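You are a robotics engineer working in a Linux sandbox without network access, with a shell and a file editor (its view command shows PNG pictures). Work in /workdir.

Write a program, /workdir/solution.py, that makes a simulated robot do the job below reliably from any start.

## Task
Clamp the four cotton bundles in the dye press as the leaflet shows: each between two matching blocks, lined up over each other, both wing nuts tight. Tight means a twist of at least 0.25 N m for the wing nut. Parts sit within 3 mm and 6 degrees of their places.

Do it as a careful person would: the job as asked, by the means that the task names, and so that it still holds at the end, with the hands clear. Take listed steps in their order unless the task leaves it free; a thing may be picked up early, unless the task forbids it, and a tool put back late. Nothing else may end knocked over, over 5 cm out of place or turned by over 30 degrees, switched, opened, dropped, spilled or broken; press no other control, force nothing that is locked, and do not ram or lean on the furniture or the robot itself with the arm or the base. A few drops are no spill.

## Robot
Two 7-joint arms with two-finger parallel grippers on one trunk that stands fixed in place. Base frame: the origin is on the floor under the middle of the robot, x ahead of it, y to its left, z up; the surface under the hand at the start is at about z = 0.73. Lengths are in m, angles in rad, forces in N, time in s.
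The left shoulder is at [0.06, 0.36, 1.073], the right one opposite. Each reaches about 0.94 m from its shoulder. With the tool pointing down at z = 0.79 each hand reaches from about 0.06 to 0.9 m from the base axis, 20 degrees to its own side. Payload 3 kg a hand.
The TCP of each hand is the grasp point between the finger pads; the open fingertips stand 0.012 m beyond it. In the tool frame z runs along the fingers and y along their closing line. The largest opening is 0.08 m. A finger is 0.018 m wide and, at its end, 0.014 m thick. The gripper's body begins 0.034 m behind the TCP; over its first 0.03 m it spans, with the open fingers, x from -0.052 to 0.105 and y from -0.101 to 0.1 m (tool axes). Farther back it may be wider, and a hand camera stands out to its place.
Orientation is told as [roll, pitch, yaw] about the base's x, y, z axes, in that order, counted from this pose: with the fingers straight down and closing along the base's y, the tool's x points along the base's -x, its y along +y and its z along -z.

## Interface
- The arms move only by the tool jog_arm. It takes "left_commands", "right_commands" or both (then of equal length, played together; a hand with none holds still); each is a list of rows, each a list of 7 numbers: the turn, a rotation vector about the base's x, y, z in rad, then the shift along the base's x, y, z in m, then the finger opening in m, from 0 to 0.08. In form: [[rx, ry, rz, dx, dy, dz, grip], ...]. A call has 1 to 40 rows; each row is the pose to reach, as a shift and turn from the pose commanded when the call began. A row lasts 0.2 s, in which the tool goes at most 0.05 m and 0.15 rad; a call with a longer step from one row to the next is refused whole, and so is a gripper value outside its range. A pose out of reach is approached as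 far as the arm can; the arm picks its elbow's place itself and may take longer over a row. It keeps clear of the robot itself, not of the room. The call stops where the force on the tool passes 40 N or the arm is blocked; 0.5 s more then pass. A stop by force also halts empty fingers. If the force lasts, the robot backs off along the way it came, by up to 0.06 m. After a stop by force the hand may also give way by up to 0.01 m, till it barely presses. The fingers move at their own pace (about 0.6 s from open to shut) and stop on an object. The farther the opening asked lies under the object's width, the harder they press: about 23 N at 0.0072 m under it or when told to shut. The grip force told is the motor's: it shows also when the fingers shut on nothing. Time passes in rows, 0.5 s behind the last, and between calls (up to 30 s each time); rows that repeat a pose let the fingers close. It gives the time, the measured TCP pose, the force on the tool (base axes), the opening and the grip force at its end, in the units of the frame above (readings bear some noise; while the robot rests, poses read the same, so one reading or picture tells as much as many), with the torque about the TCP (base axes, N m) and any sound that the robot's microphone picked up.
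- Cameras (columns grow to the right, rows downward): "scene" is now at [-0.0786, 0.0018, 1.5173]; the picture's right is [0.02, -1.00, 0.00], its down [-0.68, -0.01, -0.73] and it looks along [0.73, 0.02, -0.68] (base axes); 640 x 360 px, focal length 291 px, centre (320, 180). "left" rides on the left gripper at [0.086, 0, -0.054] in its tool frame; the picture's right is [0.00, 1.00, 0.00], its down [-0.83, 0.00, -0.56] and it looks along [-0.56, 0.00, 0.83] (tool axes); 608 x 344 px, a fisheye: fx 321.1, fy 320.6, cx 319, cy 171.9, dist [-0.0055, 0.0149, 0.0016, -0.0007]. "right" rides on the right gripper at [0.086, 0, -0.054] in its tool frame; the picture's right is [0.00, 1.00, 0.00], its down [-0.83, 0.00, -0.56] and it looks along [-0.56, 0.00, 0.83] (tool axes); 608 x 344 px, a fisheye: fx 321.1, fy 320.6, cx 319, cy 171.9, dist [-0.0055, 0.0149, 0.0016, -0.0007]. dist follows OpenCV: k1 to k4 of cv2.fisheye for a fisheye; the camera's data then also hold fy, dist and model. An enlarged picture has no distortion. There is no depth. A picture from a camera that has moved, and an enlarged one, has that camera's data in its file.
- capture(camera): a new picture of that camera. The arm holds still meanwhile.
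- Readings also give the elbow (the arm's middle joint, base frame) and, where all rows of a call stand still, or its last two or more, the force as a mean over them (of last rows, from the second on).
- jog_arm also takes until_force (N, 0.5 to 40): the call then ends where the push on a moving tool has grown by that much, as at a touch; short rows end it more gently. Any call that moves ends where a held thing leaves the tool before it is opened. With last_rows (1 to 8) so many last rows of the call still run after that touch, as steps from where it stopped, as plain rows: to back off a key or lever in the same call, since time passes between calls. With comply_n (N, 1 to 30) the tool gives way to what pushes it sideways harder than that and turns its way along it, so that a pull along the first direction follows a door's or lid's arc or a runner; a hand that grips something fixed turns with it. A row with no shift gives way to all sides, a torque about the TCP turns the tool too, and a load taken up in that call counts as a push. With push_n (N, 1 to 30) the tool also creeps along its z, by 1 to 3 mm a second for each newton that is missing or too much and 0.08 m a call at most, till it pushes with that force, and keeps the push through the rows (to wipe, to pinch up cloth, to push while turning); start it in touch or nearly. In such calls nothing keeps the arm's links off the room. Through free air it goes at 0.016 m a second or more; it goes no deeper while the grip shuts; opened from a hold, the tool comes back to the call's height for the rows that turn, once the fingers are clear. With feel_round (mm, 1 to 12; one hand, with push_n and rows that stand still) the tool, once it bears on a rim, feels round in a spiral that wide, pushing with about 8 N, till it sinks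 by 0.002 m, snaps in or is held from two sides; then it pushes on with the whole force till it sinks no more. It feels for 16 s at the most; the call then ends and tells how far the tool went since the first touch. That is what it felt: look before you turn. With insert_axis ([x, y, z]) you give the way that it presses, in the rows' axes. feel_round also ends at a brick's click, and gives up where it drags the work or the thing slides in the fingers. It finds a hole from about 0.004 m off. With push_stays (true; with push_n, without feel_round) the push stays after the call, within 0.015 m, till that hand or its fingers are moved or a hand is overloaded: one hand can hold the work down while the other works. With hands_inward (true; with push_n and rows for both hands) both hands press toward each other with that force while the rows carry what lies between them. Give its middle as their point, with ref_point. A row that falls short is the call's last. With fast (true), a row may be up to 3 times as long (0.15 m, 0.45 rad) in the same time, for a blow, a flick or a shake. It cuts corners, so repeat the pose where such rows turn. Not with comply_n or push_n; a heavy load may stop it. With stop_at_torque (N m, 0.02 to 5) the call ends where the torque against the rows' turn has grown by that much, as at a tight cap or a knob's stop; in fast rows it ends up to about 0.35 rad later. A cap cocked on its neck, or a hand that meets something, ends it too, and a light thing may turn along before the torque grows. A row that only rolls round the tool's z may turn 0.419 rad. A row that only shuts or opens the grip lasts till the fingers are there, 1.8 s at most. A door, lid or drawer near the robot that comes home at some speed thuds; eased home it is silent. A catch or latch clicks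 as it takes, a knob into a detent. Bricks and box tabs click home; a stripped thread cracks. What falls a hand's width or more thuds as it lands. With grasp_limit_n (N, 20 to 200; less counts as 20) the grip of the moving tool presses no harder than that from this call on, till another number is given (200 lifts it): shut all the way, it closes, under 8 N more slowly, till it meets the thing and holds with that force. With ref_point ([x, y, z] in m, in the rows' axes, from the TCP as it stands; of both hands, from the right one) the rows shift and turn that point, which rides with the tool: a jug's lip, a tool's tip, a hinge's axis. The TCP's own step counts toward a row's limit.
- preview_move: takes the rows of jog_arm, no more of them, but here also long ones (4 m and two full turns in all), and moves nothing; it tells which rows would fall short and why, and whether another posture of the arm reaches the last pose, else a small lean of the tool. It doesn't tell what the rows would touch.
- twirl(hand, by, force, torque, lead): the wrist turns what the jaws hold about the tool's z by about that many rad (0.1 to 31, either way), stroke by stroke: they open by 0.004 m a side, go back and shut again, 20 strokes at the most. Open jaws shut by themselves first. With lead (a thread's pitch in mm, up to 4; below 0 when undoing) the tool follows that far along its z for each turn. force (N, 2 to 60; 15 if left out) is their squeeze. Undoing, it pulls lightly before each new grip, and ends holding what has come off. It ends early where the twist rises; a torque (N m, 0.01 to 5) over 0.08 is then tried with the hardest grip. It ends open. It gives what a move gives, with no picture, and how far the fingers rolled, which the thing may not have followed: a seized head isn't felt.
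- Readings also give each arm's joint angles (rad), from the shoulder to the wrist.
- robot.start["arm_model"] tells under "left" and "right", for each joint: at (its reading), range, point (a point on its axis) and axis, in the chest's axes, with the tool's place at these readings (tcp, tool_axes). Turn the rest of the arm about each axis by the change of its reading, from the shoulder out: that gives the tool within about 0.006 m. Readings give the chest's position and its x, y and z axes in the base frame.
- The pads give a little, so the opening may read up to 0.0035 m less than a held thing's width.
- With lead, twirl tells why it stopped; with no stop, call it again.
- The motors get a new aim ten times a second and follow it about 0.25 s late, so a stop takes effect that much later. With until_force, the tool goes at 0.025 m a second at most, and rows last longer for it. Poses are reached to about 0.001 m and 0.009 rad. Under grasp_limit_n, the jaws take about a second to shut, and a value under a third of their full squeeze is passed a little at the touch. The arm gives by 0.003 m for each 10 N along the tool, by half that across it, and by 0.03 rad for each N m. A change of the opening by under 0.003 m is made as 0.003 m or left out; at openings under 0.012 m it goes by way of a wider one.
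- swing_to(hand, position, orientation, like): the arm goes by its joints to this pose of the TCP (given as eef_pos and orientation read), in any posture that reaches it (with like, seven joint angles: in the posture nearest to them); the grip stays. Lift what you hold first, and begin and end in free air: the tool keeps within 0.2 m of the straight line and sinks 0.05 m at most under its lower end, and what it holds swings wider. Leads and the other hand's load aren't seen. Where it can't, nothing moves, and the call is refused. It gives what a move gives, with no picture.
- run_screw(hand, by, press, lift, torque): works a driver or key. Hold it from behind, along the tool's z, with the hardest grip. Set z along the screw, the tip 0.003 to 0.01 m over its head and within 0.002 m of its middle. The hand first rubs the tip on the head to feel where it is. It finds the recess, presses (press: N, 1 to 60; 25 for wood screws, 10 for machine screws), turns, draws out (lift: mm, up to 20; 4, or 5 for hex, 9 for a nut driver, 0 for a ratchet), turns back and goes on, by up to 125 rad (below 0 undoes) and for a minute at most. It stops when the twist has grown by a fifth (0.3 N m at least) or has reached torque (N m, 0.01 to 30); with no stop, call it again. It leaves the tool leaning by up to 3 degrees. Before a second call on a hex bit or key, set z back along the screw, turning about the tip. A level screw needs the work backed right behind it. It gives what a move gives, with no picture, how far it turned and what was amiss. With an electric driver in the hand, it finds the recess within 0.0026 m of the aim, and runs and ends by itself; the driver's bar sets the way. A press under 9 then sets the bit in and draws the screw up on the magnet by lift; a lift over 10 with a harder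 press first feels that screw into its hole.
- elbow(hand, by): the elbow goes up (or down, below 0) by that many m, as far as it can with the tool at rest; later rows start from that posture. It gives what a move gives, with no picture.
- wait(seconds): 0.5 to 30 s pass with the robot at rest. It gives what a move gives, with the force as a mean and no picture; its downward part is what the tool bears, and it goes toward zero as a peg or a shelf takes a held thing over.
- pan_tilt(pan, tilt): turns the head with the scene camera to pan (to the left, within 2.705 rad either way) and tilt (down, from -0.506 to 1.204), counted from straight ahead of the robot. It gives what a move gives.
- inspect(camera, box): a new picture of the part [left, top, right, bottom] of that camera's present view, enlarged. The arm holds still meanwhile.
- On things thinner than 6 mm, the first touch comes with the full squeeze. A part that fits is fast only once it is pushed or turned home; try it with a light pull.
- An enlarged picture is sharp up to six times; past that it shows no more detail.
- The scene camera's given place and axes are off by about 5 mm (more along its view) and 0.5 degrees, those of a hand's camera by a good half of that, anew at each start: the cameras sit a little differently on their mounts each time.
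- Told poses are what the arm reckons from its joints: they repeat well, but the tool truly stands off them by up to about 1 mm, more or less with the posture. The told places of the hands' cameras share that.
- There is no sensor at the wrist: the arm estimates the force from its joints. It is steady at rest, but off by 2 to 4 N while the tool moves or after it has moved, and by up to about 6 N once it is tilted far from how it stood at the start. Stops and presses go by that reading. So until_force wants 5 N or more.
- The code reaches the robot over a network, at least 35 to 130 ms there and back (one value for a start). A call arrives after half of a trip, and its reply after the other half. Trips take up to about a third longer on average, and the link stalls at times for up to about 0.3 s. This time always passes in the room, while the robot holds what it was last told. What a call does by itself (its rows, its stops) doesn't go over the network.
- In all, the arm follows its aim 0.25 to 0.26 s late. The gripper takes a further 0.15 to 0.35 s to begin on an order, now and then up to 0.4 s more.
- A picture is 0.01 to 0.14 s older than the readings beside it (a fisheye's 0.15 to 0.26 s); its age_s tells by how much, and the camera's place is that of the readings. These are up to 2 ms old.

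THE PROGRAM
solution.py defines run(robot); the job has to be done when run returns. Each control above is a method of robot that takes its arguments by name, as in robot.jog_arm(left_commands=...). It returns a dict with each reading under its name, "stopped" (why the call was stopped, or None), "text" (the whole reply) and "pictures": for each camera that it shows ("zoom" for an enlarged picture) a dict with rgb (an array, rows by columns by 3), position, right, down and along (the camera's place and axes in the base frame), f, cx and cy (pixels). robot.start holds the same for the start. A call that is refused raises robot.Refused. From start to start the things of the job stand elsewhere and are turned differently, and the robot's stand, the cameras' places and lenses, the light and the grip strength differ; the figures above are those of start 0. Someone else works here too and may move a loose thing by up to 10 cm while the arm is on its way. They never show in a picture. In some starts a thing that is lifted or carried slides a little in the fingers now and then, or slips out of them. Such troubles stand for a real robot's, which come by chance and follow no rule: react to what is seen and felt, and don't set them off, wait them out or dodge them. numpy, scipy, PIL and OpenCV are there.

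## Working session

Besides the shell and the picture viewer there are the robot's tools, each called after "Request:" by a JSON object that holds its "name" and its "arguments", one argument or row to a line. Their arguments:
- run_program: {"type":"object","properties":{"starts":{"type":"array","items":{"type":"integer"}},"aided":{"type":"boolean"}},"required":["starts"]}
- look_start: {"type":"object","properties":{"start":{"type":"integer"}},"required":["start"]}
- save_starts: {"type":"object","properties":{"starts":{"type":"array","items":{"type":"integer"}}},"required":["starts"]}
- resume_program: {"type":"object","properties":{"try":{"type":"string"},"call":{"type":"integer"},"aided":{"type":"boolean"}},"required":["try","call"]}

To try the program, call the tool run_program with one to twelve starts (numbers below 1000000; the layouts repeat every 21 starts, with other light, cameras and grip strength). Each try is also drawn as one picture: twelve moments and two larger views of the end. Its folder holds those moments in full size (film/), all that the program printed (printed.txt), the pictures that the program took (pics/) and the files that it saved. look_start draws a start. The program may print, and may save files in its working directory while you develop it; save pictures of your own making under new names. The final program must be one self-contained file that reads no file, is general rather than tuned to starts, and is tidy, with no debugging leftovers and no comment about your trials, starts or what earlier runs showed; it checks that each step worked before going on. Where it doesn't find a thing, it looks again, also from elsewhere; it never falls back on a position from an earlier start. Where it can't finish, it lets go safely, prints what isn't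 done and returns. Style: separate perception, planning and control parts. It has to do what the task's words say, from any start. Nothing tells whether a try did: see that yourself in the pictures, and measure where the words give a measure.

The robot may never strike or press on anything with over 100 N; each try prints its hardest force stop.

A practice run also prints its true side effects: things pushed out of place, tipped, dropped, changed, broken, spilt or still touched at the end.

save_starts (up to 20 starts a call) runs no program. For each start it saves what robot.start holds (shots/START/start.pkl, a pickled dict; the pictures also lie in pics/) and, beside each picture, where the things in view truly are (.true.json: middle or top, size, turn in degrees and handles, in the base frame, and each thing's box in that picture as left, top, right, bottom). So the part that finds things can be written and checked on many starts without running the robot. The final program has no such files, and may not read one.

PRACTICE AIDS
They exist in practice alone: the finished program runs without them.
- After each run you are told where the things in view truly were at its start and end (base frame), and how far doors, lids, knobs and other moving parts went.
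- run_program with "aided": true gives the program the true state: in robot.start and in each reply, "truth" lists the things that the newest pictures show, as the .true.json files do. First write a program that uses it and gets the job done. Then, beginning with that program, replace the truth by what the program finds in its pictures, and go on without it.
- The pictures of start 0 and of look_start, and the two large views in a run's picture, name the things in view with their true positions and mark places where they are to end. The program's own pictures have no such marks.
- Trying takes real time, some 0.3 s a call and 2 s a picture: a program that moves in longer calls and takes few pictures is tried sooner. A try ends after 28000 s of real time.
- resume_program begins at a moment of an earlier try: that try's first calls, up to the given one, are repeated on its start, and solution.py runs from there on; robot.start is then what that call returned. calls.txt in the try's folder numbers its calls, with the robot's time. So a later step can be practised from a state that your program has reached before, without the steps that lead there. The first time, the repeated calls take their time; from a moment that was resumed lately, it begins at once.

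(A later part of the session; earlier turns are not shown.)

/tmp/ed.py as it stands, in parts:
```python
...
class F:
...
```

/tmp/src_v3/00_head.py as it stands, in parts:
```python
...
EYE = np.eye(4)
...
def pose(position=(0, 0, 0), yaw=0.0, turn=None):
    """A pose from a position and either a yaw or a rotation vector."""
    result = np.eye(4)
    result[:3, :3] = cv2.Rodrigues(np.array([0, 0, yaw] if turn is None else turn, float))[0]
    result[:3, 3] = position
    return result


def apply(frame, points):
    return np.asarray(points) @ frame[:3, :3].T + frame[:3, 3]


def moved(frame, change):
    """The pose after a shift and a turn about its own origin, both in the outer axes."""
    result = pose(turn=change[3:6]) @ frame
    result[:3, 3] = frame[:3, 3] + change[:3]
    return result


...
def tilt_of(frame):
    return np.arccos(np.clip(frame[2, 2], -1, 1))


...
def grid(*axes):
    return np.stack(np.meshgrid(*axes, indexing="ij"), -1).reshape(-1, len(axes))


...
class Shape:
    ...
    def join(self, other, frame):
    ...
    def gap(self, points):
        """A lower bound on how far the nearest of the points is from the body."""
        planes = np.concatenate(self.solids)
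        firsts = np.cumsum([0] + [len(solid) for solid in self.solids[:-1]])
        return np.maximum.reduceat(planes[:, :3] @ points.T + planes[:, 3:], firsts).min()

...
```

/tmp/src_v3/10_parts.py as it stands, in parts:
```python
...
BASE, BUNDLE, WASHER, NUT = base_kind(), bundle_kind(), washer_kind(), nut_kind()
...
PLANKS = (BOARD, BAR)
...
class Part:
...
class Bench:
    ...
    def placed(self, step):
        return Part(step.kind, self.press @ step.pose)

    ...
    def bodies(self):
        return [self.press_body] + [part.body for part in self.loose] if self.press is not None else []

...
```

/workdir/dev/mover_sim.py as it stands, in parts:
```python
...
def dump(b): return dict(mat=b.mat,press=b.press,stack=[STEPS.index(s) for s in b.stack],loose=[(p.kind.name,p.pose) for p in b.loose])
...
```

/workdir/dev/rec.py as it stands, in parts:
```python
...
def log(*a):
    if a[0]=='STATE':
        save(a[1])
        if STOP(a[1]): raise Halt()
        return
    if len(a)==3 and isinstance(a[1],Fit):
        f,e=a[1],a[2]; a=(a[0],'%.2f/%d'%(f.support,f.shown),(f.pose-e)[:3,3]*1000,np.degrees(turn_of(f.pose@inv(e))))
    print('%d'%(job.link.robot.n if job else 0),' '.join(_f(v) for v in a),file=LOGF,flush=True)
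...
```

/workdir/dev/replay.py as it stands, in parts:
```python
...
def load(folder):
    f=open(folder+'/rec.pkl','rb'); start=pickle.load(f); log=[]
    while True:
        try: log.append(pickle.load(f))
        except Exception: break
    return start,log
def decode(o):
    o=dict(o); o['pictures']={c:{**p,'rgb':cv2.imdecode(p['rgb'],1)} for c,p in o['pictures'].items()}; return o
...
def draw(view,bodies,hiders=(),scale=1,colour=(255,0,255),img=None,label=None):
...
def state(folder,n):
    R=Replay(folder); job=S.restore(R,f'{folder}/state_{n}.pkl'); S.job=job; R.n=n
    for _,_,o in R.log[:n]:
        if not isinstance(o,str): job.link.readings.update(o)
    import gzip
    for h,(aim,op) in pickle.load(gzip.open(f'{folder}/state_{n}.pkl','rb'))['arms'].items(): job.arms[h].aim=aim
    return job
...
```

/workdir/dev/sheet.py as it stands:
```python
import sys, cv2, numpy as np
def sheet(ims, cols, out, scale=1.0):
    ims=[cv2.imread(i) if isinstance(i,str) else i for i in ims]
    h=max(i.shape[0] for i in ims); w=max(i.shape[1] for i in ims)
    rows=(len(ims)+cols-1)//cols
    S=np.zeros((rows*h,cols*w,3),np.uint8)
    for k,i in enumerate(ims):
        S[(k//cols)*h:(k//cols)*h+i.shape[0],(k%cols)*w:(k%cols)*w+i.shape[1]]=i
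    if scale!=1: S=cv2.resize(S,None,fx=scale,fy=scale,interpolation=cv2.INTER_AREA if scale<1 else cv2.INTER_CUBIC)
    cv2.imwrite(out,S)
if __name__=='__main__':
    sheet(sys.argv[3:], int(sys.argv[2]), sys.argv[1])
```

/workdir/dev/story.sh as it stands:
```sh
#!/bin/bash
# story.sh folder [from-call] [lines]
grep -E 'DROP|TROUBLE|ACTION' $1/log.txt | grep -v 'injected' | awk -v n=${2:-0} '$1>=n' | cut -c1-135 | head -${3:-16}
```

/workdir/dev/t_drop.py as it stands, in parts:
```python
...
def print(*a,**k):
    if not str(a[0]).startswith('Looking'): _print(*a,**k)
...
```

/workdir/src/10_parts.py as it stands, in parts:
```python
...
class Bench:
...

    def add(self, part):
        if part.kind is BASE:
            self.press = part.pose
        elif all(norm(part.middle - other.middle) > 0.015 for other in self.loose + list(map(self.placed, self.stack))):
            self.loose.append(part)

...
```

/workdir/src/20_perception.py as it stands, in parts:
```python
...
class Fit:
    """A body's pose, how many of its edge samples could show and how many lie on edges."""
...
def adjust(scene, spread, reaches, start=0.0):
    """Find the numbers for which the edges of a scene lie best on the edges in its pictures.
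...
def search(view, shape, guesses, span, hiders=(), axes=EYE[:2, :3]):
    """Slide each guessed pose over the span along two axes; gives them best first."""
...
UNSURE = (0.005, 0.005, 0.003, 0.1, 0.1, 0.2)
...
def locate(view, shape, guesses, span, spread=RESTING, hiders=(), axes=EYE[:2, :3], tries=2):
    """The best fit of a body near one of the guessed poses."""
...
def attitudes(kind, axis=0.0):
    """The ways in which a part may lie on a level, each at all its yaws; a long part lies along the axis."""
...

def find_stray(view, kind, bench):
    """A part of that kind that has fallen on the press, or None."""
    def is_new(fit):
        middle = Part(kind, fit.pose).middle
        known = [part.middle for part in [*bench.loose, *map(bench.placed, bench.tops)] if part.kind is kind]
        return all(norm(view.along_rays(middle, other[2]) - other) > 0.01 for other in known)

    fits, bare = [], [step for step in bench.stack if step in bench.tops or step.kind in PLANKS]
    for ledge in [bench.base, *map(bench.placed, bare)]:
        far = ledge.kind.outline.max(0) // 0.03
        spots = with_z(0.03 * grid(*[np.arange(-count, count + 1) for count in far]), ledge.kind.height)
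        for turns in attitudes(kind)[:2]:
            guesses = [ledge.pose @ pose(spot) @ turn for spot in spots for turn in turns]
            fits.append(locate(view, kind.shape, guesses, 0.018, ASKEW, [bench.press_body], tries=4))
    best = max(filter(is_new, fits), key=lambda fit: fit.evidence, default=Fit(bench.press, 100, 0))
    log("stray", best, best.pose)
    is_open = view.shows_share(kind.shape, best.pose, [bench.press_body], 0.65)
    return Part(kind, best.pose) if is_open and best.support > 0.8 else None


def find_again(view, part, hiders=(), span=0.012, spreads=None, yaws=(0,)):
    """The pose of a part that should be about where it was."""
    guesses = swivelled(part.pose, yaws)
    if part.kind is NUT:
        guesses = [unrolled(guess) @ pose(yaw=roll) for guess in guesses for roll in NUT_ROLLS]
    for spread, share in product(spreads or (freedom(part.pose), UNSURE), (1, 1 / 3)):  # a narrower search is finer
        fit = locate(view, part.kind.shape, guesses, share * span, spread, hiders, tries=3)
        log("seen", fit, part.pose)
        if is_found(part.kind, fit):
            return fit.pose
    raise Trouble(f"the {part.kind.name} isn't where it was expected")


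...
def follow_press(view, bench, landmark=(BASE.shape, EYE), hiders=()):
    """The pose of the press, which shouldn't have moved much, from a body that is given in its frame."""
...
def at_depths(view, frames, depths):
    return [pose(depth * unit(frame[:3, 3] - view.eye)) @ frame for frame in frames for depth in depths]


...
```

```bash
cd /workdir && cat > /tmp/e.py <<'E'
from ed import F
import re
s=open('src/20_perception.py').read()
old=s[s.index('def find_stray('):s.index('def find_again(')]
with F('20') as f:
    f(old,'''def refine_jointly(views, shape, start, hiders):
    """The fit of a body in several views at once."""
    def scene(change):
        return [(view, shape, moved(start, change), hiders) for view in views]

    fits = adjust(scene, UNSURE, (0.003, 0.002, 0.0015, 0.001, 0.0006))[1]
    return Fit(fits[0].pose, sum(fit.shown for fit in fits), sum(fit.met for fit in fits))


def triangulate(views, kind, spots, bench):
    """The best fit in all views of a part that one of them shows near one of the spots, at whatever depth."""
    def is_apart(fit):
        middle = Part(kind, fit.pose).middle
        return bench.has_room_at(middle) and hiders[0][0].gap(apply(inv(bench.press), [middle])) > -0.005

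    shape, hiders, fits = kind.shape, bench.bodies(), []
    for view, other in (views[-2:], views[:-3:-1]):
        seen = [locate(view, shape, [spot @ turn for turn in turns], 0.018, UNSURE, hiders, tries=1)
                for spot in spots for turns in attitudes(kind)[:2]]
        for fit in sorted(seen, key=lambda fit: -fit.evidence)[:6]:
            guesses = at_depths(view, [fit.pose], np.arange(-15, 16) * 0.002)
            fits += [refine_jointly(views, shape, start, hiders) for start in search(other, shape, guesses, 0.002, hiders)[:1]]
    return max(filter(is_apart, fits), key=lambda fit: fit.evidence, default=Fit(spots[0], 100, 0))


def find_stray(views, kind, bench):
    """A part of that kind that has fallen on the press, or None."""
    ledges = [Part(BASE, EYE)] + [step for step in bench.stack if step in bench.tops or step.kind in PLANKS]
    heights = {ledge.pose[2, 3] + ledge.kind.height for ledge in ledges}
    spots = grid(np.arange(-4, 5) * 0.03, (-0.03, 0, 0.03), list(heights))
    fit = triangulate(views, kind, [bench.press @ pose(spot) for spot in spots], bench)
    log("stray", fit, EYE)
    return Part(kind, fit.pose) if fit.shown > 90 and fit.support > 0.75 else None


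''')
with F('10') as f:
    f('''    def add(self, part):
        if part.kind is BASE:
            self.press = part.pose
        elif all(norm(part.middle - other.middle) > 0.015 for other in self.loose + list(map(self.placed, self.stack))):
''','''    def has_room_at(self, middle):
        return all(norm(middle - part.middle) > 0.012 for part in [*self.loose, *map(self.placed, self.stack)])

    def add(self, part):
        if part.kind is BASE:
            self.press = part.pose
        elif self.has_room_at(part.middle):
''')
E
cp -r src /tmp/src_pre_tri; PYTHONPATH=dev python3 /tmp/e.py && ./build.sh dev/t_full.py && cat > dev/stray_test.py <<'E'
"""find_stray on the recorded views of the recoveries in fault-injection runs"""
import sys,glob,re,os,time; sys.path.insert(0,'/workdir/dev')
from replay import *
P='/workdir/dev/strays.pkl'
def collect(pats):
    cases=pickle.load(open(P,'rb')) if os.path.exists(P) else {}
    for f in sorted(sum(map(glob.glob,pats),[])):
        lines=[l.split(' ',1) for l in open(f+'/log.txt') if l[0].isdigit()]; start,L=load(f); seen=None
        states=sorted(int(p.split('_')[-1][:-4]) for p in glob.glob(f+'/state_*'))
        for a,b in zip(states,states[1:]+[9999]):
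            ns=sorted({int(n) for n,t in lines if a<int(n)<=b and t.startswith(('stray','whole press'))})
            miss=[eval(t[8:]) for n,t in lines if a<int(n)<=b and t.startswith('missing') and t.strip().endswith(']')]
            if len(ns)<2 or len(miss)<5: continue
            tr={}
            for n in ns: tr.update({(t['name'],tuple(np.round(t['middle'],3))):1 for t in L[n-1][2].get('truth') or []})
            key=sorted(k for k in tr if k[1][2]>0.755)
            if key==seen: continue
            seen=key; cases[f[5:]+'@%d'%a]=(f,a,ns,miss[4],list(tr))
    pickle.dump(cases,open(P,'wb')); return cases
def setup(case):
    f,a,ns,miss,tr=case; job=state(f,a); L=load(f)[1]; views=[]
    for n in ns:
        for _,_,o in L[a:n]:
            if not isinstance(o,str): job.link.readings.update(o)
        views.append(job.eyes.view(L[n-1][1]['camera'],decode(L[n-1][2])['pictures']['zoom']))
    b=job.bench; b.loose=[p for p in b.loose if any(t==p.kind.name and np.linalg.norm(p.middle-m)<0.006 for t,m in tr)]
    b.press=S.follow_press(views[0],b)
    return job,views
K={k.name:k for k in S.KINDS}
if __name__=='__main__':
    res=[]; S.log=lambda *a:res.append(a[1]) if a[0]=='stray' else None
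    cases=collect([a for a in sys.argv[1:] if a.startswith('runs')]); ims=[]
    only=[a for a in sys.argv[1:] if not a.startswith('runs')]
    for name,case in cases.items():
        if only and not any(o in name for o in only): continue
        job,views=setup(case); b=job.bench
        for kn in case[3]:
            true=[np.array(m) for t,m in case[4] if kn in t and m[2]>0.755 and all(np.linalg.norm(b.placed(s).middle-m)>0.008 for s in b.stack if s.kind.name==kn)]
            out=[]; t0=time.time()
            for k in range(2,min(5,len(views)+1)):
                r=S.find_stray(views[:k],K[kn],b); ft=res[-1]; m=S.Part(K[kn],ft.pose).middle
                out.append('%s%.2f/%d e%s t%d'%('*' if r else ' ',ft.support,ft.shown,'%.0f'%min(np.linalg.norm(m-t)*1000 for t in true) if true else '-',np.degrees(S.tilt_of(ft.pose))))
                if only: ims.append(draw(views[k-1],[(K[kn].shape,ft.pose)],b.bodies(),label=name[9:]+kn[:4]))
            print(name[9:],len(b.stack),kn[:8],'|'.join(out),'%.0fs'%(time.time()-t0),flush=True)
    if ims: sheet(ims,3,'/tmp/s.png',0.7)
E
timeout 550 python3 dev/stray_test.py 'runs/084*'
```

```text
Traceback (most recent call last):
  File "/workdir/dev/stray_test.py", line 32, in <module>
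    cases=collect([a for a in sys.argv[1:] if a.startswith('runs')]); ims=[]
  File "/workdir/dev/stray_test.py", line 15, in collect
    for n in ns: tr.update({(t['name'],tuple(np.round(t['middle'],3))):1 for t in L[n-1][2].get('truth') or []})
                                                      ~^^^^^^^^^^
KeyError: 'middle'
```

```bash
cd /workdir && python3 - <<'E'
import sys; sys.path.insert(0,'dev')
from replay import *
start,L=load('runs/084_start2030'); print(start['truth'][3], len(start['truth']))
E
```

```text
{'name': 'triangle block', 'centre': [0.687, 0.265, 0.746], 'size': [0.046, 0.04, 0.014], 'yaw': -90.0, 'tilt': 0, 'foot_top_z': [0.739, 0.753]} 16
```

```bash
cd /workdir && sed -i "s/t\['middle'\]/t['centre']/" dev/stray_test.py && timeout 570 python3 dev/stray_test.py 'runs/084*'
```

```text
2016@622 12 square b *0.95/180 e1 t0|*0.96/208 e2 t1|*0.98/257 e2 t0 31s
2016@731 14 washer *0.94/97 e1 t0|*0.92/147 e1 t0|*0.93/187 e1 t0 48s
2019@252 1 hexagon   1.00/83 e1 t0|*0.99/126 e1 t0|*0.99/172 e1 t1 17s
2019@379 1 hexagon   0.55/29 e67 t6| 0.40/245 e89 t4| 0.52/13 e7 t4 16s
2019@457 1 hexagon   1.00/83 e1 t0|*0.99/127 e1 t0|*0.98/183 e0 t0 17s
2019@580 1 hexagon   0.20/15 e63 t6| 0.53/47 e69 t22| 0.46/114 e152 t4 17s
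2019@658 1 hexagon   1.00/83 e1 t1|*0.99/128 e1 t1|*0.96/183 e1 t0 17s
2020@223 3 cotton b *0.98/240 e3 t2 12s
2021@479 10 cotton b *1.00/251 e1 t0 13s
2023@391 5 hexagon   0.67/83 e207 t17| 0.68/87 e256 t16| 0.80/45 e206 t5 22s
2023@391 5 cotton b  0.63/250 e- t4| 0.54/378 e- t9| 0.52/467 e- t10 35s
2024@408 13 clamp ba *0.77/375 e135 t1| 0.58/206 e140 t2| 0.68/92 e152 t2 37s
2024@489 12 clamp ba *0.81/141 e101 t4|*0.80/275 e125 t1| 0.53/313 e132 t4 48s
2024@560 12 clamp ba  0.72/178 e- t3|*0.82/284 e- t3| 0.60/281 e- t5 48s
2024@716 10 round bl  0.72/23 e20 t9| 0.61/33 e94 t22| 0.73/37 e77 t20 12s
2024@716 10 clamp ba *0.77/161 e- t3|*0.84/259 e- t2| 0.61/401 e- t1 47s
2024@825 11 round bl  1.00/82 e1 t2|*0.99/138 e1 t1|*1.00/209 e1 t1 10s
2024@825 11 square b *0.98/171 e0 t0|*1.00/244 e1 t0|*0.99/297 e1 t0 21s
2024@825 11 clamp ba  0.74/239 e- t13|*0.81/316 e- t6| 0.57/334 e- t13 35s
2024@1015 13 clamp ba *0.76/141 e- t3|*0.84/274 e- t2| 0.60/416 e- t2 37s
```

```bash
cd /workdir && sed -i 's/np.linalg.norm(p.middle-m)<0.006 for t,m in tr)\]/np.linalg.norm(p.middle-m)<0.006 and m[2]<0.755 for t,m in tr)]/; s/if only: ims.append/if len(only)==1 and "@" in only[0]: ims.append/' dev/stray_test.py && export OMP_NUM_THREADS=1 && (timeout 570 python3 dev/stray_test.py 2027 2028 2031 > /tmp/o1.txt & timeout 570 python3 dev/stray_test.py 2029 2030 > /tmp/o2.txt; wait); cat /tmp/o1.txt /tmp/o2.txt; dev/story.sh runs/084_start2024 420 20
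```

```text
2027@164 2 cotton b  0.94/49 e145 t9| 0.57/214 e138 t8| 0.41/233 e148 t7 26s
2027@263 3 cotton b  0.67/54 e145 t9| 0.00/0 e140 t11| 0.33/407 e189 t11 36s
2027@483 6 cotton b  0.60/243 e165 t3| 0.56/361 e126 t6| 0.81/52 e150 t10 24s
2027@621 6 cotton b  0.71/249 e126 t0| 0.55/262 e132 t6| 0.56/495 e134 t15 24s
2027@730 8 cotton b  0.88/82 e158 t4|*0.83/214 e148 t2| 0.73/215 e157 t5 31s
2029@174 2 cotton b *0.83/256 e1 t11|*0.90/381 e1 t10|*0.90/507 e1 t11 25s
2029@254 2 cotton b *0.89/255 e1 t10|*0.92/377 e1 t10|*0.93/505 e1 t10 25s
2029@473 1 triangle *0.97/115 e4 t0|*0.95/158 e4 t0|*0.94/207 e4 t1 22s
2029@473 1 cotton b *0.96/257 e2 t10|*0.90/380 e1 t9|*0.93/512 e2 t10 24s
2029@822 1 triangle *0.96/113 e5 t0|*0.95/157 e5 t1|*0.91/219 e5 t2 22s
2029@822 1 cotton b *0.96/257 e2 t10|*0.90/379 e1 t10|*0.92/508 e1 t10 24s
2029@890 1 triangle *0.87/152 e3 t4|*0.96/157 e4 t1|*0.90/227 e4 t2 22s
2029@890 1 cotton b *0.93/257 e2 t10|*0.92/380 e2 t9|*0.91/509 e1 t9 24s
2030@176 2 cotton b *0.89/249 e2 t7 9s
2030@283 3 cotton b *0.95/257 e1 t1 12s
2030@363 5 hexagon  *0.98/126 e0 t1|*0.95/198 e0 t0|*0.96/268 e0 t0 22s
423 DROP clamp bar [717.0 -30.0 928.0] in press [-7.0 -0.0 189.0]
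489 ACTION MOUNT 12 square block right g0 (0.707 -0.079 0.847 y-90 t0)->(0.718 -0.079 0.847 y-89 t0)
496 TROUBLE the fingers met something beside the square block 
560 ACTION MOVE square block right g0 (0.715 -0.083 0.844 y90 t1)->(0.717 -0.230 0.739 y90 t0)
566 TROUBLE the arm fell short of its aim 
633 ACTION MOUNT 11 round block right g0 (0.705 0.009 0.847 y-59 t0)->(0.717 0.006 0.847 y-59 t0)
644 DROP round block [705.0 8.0 901.0] in press [-45.0 -12.0 162.0]
716 ACTION MOVE round block left g0 (0.705 0.009 0.847 y30 t0)->(0.616 0.015 0.739 y14 t0)
726 DROP round block [706.0 8.0 901.0] in press [-44.0 -11.0 162.0]
805 ACTION MOUNT 9 cotton bundle right g0 (0.715 0.008 0.828 y90 t0)->(0.717 0.005 0.828 y90 t0)
825 ACTION None
825 TROUBLE no way to get the round block to its place 
891 ACTION MOVE square block right g0 (0.718 -0.075 0.847 y-88 t0)->(0.607 0.027 0.739 y-30 t0)
911 ACTION MOUNT 11 round block left g0 (0.709 0.003 0.847 y-59 t0)->(0.716 0.005 0.847 y-59 t0)
931 ACTION MOUNT 12 square block right g0 (0.606 0.027 0.739 y-29 t0)->(0.717 -0.079 0.847 y-89 t0)
943 DROP square block [606.0 27.0 901.0] in press [-65.0 -110.0 162.0]
955 ACTION MOVE square block left g2 (0.619 0.018 0.739 y-37 t0)->(0.607 0.027 0.739 y-30 t0)
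965 DROP square block [617.0 19.0 794.0] in press [-57.0 -99.0 55.0]
977 ACTION MOVE square block left g2 (0.619 0.018 0.739 y-37 t0)->(0.607 0.027 0.739 y-30 t0)
995 ACTION MOUNT 12 square block right g0 (0.606 0.027 0.739 y-29 t0)->(0.717 -0.079 0.847 y-89 t0)Traceback (most recent call last):
  File "/workdir/dev/stray_test.py", line 36, in <module>
    job,views=setup(case); b=job.bench
              ~~~~~^^^^^^
  File "/workdir/dev/stray_test.py", line 27, in setup
    b.press=S.follow_press(views[0],b)
            ~~~~~~~~~~~~~~^^^^^^^^^^^^
  File "/workdir/solution.py", line 1076, in follow_press
    raise Trouble("the press isn't where it was")
solution.Trouble: the press isn't where it was
```

```bash
cd /workdir && dev/story.sh runs/084_start2027 160 60 | cut -c1-125 | sed 's/ACTION //; s/ block//; s/cotton //'
```

```text
164 MOUNT 2 bundle right g0 (0.690 -0.224 0.739 y91 t0)->(0.731 0.058 0.774 y89 t0)
176 DROP bundle [714.0 -64.0 931.0] in press [79.0 -17.0 191.0]
243 MOUNT 2 bundle right g0 (0.595 -0.224 0.739 y83 t0)->(0.731 0.057 0.774 y89 t0)
263 MOUNT 3 bundle right g0 (0.690 -0.324 0.739 y-84 t0)->(0.731 -0.026 0.774 y-90 t0)
274 DROP bundle [690.0 -324.0 885.0] in press [339.0 -40.0 146.0]
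339 MOUNT 3 bundle right g0 (0.690 -0.325 0.739 y-84 t0)->(0.731 -0.026 0.774 y-90 t0)
351 DROP bundle [690.0 -325.0 885.0] in press [340.0 -40.0 146.0]
424 MOUNT 3 bundle right g0 (0.691 -0.327 0.739 y-84 t0)->(0.731 -0.027 0.774 y-90 t0)
444 MOUNT 4 triangle left g1 (0.644 0.198 0.739 y30 t0)->(0.731 0.058 0.793 y-90 t0)
465 MOUNT 5 hexagon left g0 (0.692 0.421 0.739 y-64 t0)->(0.731 -0.026 0.793 y-90 t0)
483 MOUNT 6 middle board left g0 (0.792 0.316 0.739 y-90 t0)->(0.731 0.016 0.807 y-90 t0)
496 DROP middle board [791.0 305.0 928.0] in press [-290.0 60.0 188.0]
561 SWEEP washer left (0.635 -0.031 0.754 y149 t21)->(0.596 -0.008 0.754 y149 t21)
621 SWEEP washer left (0.621 -0.007 0.754 y-150 t21)->(0.598 0.032 0.754 y-150 t21)
684 MOUNT 6 middle board left g0 (0.793 0.316 0.739 y-90 t0)->(0.731 0.015 0.807 y-90 t0)
709 MOUNT 7 round left g1 (0.601 0.187 0.739 y75 t0)->(0.731 0.058 0.814 y74 t0)
730 MOUNT 8 square left g1 (0.601 0.421 0.739 y-105 t0)->(0.731 -0.027 0.814 y-90 t0)
741 DROP square [637.0 299.0 933.0] in press [-283.0 -95.0 194.0]
802 MOVE bundle left g0 (0.742 -0.007 0.819 y-90 t0)->(0.609 0.108 0.739 y-30 t0)
808 TROUBLE the bundle isn't between the fingers 
838 MOVE bundle left g3 (0.751 -0.051 0.819 y95 t1)->(0.617 0.108 0.739 y-150 t0)
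850 TROUBLE stopped in row 4 (left hand): the held thing left the tool; the commanded pose is now the measured one 
880 MOVE bundle left g0 (0.746 -0.012 0.819 y-85 t0)->(0.617 0.108 0.739 y-30 t0)
885 TROUBLE the bundle isn't where it was expected 
914 MOVE bundle right g3 (0.753 -0.089 0.819 y95 t0)->(0.683 -0.189 0.739 y-120 t0)
920 TROUBLE the bundle isn't between the fingers 
982 SWEEP washer left (0.609 0.056 0.755 y170 t33)->(0.602 0.012 0.755 y170 t33)
993 MOVE bundle left g3 (0.635 -0.027 0.739 y-122 t0)->(0.576 0.092 0.739 y-120 t0)
1004 DROP bundle [574.0 89.0 795.0] in press [-95.0 -161.0 56.0]
1016 MOUNT 8 square left g1 (0.691 0.343 0.739 y-45 t0)->(0.746 -0.033 0.814 y-84 t0)
1037 MOUNT 9 bundle left g0 (0.575 0.094 0.739 y61 t0)->(0.739 0.050 0.828 y95 t0)
1055 MOUNT 10 bundle right g0 (0.595 -0.324 0.739 y-92 t0)->(0.747 -0.033 0.828 y-84 t0)
1075 MOUNT 11 round left g0 (0.691 0.265 0.739 y-30 t0)->(0.738 0.050 0.847 y-24 t0)
1095 MOUNT 12 square left g0 (0.646 0.270 0.739 y-100 t0)->(0.746 -0.034 0.847 y-84 t0)
1113 MOUNT 13 clamp bar right g1 (0.790 -0.285 0.739 y-90 t0)->(0.742 0.008 0.861 y-84 t0)
1128 DROP clamp bar [791.0 -275.0 827.0] in press [286.0 22.0 88.0]
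1140 MOUNT 13 clamp bar right g1 (0.791 -0.284 0.739 y-90 t0)->(0.742 0.009 0.861 y-84 t0)
1153 TROUBLE stopped in row 5 (right hand): the held thing left the tool; the commanded pose is now the measured one 
1164 MOUNT 13 clamp bar right g0 (0.789 -0.283 0.739 y90 t0)->(0.742 0.008 0.861 y95 t0)
1189 MOUNT 14 washer left g0 (0.516 0.029 0.739 y150 t0)->(0.733 0.116 0.875 y155 t0)
1213 MOUNT 15 washer right g0 (0.541 -0.019 0.739 y119 t0)->(0.752 -0.098 0.875 y125 t0)
1225 DROP washer [542.0 -19.0 792.0] in press [10.0 -202.0 52.0]
1237 MOUNT 15 washer right g0 (0.540 -0.020 0.739 y135 t0)->(0.752 -0.099 0.875 y140 t0)
1258 MOVE wing nut right g9 (0.645 0.019 0.747 y-86 t90)->(0.609 0.011 0.752 y29 t32)
1267 DROP wing nut [624.0 19.0 791.0] in press [-20.0 -117.0 52.0]
1279 MOVE wing nut right g9 (0.607 -0.105 0.747 y-16 t90)->(0.601 -0.118 0.752 y29 t32)
1288 DROP wing nut [602.0 -125.0 791.0] in press [120.0 -152.0 52.0]
1300 MOVE wing nut right g9 (0.627 0.032 0.747 y-74 t89)->(0.618 0.027 0.752 y29 t32)
1318 MOUNT 16 wing nut left g0 (0.616 0.029 0.739 y50 t0)->(0.733 0.116 0.883 y65 t0)
1346 MOVE wing nut right g9 (0.579 -0.118 0.747 y-6 t90)->(0.584 -0.126 0.752 y29 t32)
1358 DROP wing nut [578.0 -137.0 791.0] in press [130.0 -178.0 52.0]
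1370 MOVE wing nut right g9 (0.590 -0.143 0.747 y-13 t89)->(0.584 -0.158 0.752 y29 t32)
1380 DROP wing nut [585.0 -162.0 811.0] in press [156.0 -172.0 72.0]
1392 MOVE wing nut left g9 (0.613 -0.177 0.747 y160 t90)->(0.618 -0.165 0.752 y119 t32)
1410 MOUNT 17 wing nut right g1 (0.613 -0.167 0.739 y-76 t0)->(0.752 -0.099 0.883 y-84 t0)
```

```bash
cd /workdir && cat > /tmp/a.py <<'E'
import sys; sys.path.insert(0,'dev')
from stray_test import *
cases=collect([]); ims=[]
S.log=lambda *a:None
for name in ('084_start2027@164','084_start2027@730'):
    job,views=setup(cases[name]); ims+=[draw(v,[]) for v in views[:3]]
    L=load(cases[name][0])[1]; print([ (t['centre'],t['tilt']) for t in L[cases[name][2][0]-1][2]['truth'] if 'bundle' in t['name']])
sheet(ims,3,'/tmp/s.png',0.7)
E
python3 /tmp/a.py; awk '$1>176 && $1<=243' runs/084_start2027/log.txt | grep -v missing | cut -c1-100
```

```text
[([0.596, -0.224, 0.748], 0), ([0.596, -0.324, 0.748], 0), ([0.628, 0.009, 0.761], 29), ([0.691, -0.324, 0.748], 0)]
[([0.731, 0.057, 0.784], 0), ([0.596, -0.324, 0.748], 0), ([0.628, 0.008, 0.761], 28), ([0.731, -0.026, 0.784], 0)]
177 TROUBLE injected drop 
183 whole press 0.98/581 [0.3 -0.0 -0.4] [0.0 -0.0 -0.1]
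184 press 0.97/480 [-0.2 -0.1 -0.1] [0.0 0.0 0.0]
207 stray 0.62/92 [0.0 0.0 0.0] [0.0 -0.0 -0.0]
216 stray 0.59/92 [0.0 0.0 0.0] [-0.0 -0.0 -0.0]
223 left wing nut 0.93/168 [607.0 -105.1 746.8] [91.0 0.4 -26.1]
229 stray 0.75/68 [0.0 0.0 0.0] [0.0 0.0 -0.0]
239 stray 0.75/68 [0.0 0.0 0.0] [0.0 0.0 0.0]
239 stray 0.63/73 [0.0 0.0 0.0] [0.0 0.0 0.0]
243 left washer 1.00/90 [516.4 29.2 739.0] [0.0 0.0 0.0]
243 top 0.96/51 [0.3 -0.3 0.0] [0.1 0.6 0.6]
243 top 0.96/46 [0.2 0.4 0.0] [-0.2 0.1 -0.8]
243 ACTION MOUNT 2 cotton bundle right g0 (0.595 -0.224 0.739 y83 t0)->(0.731 0.057 0.774 y89 t0)
```

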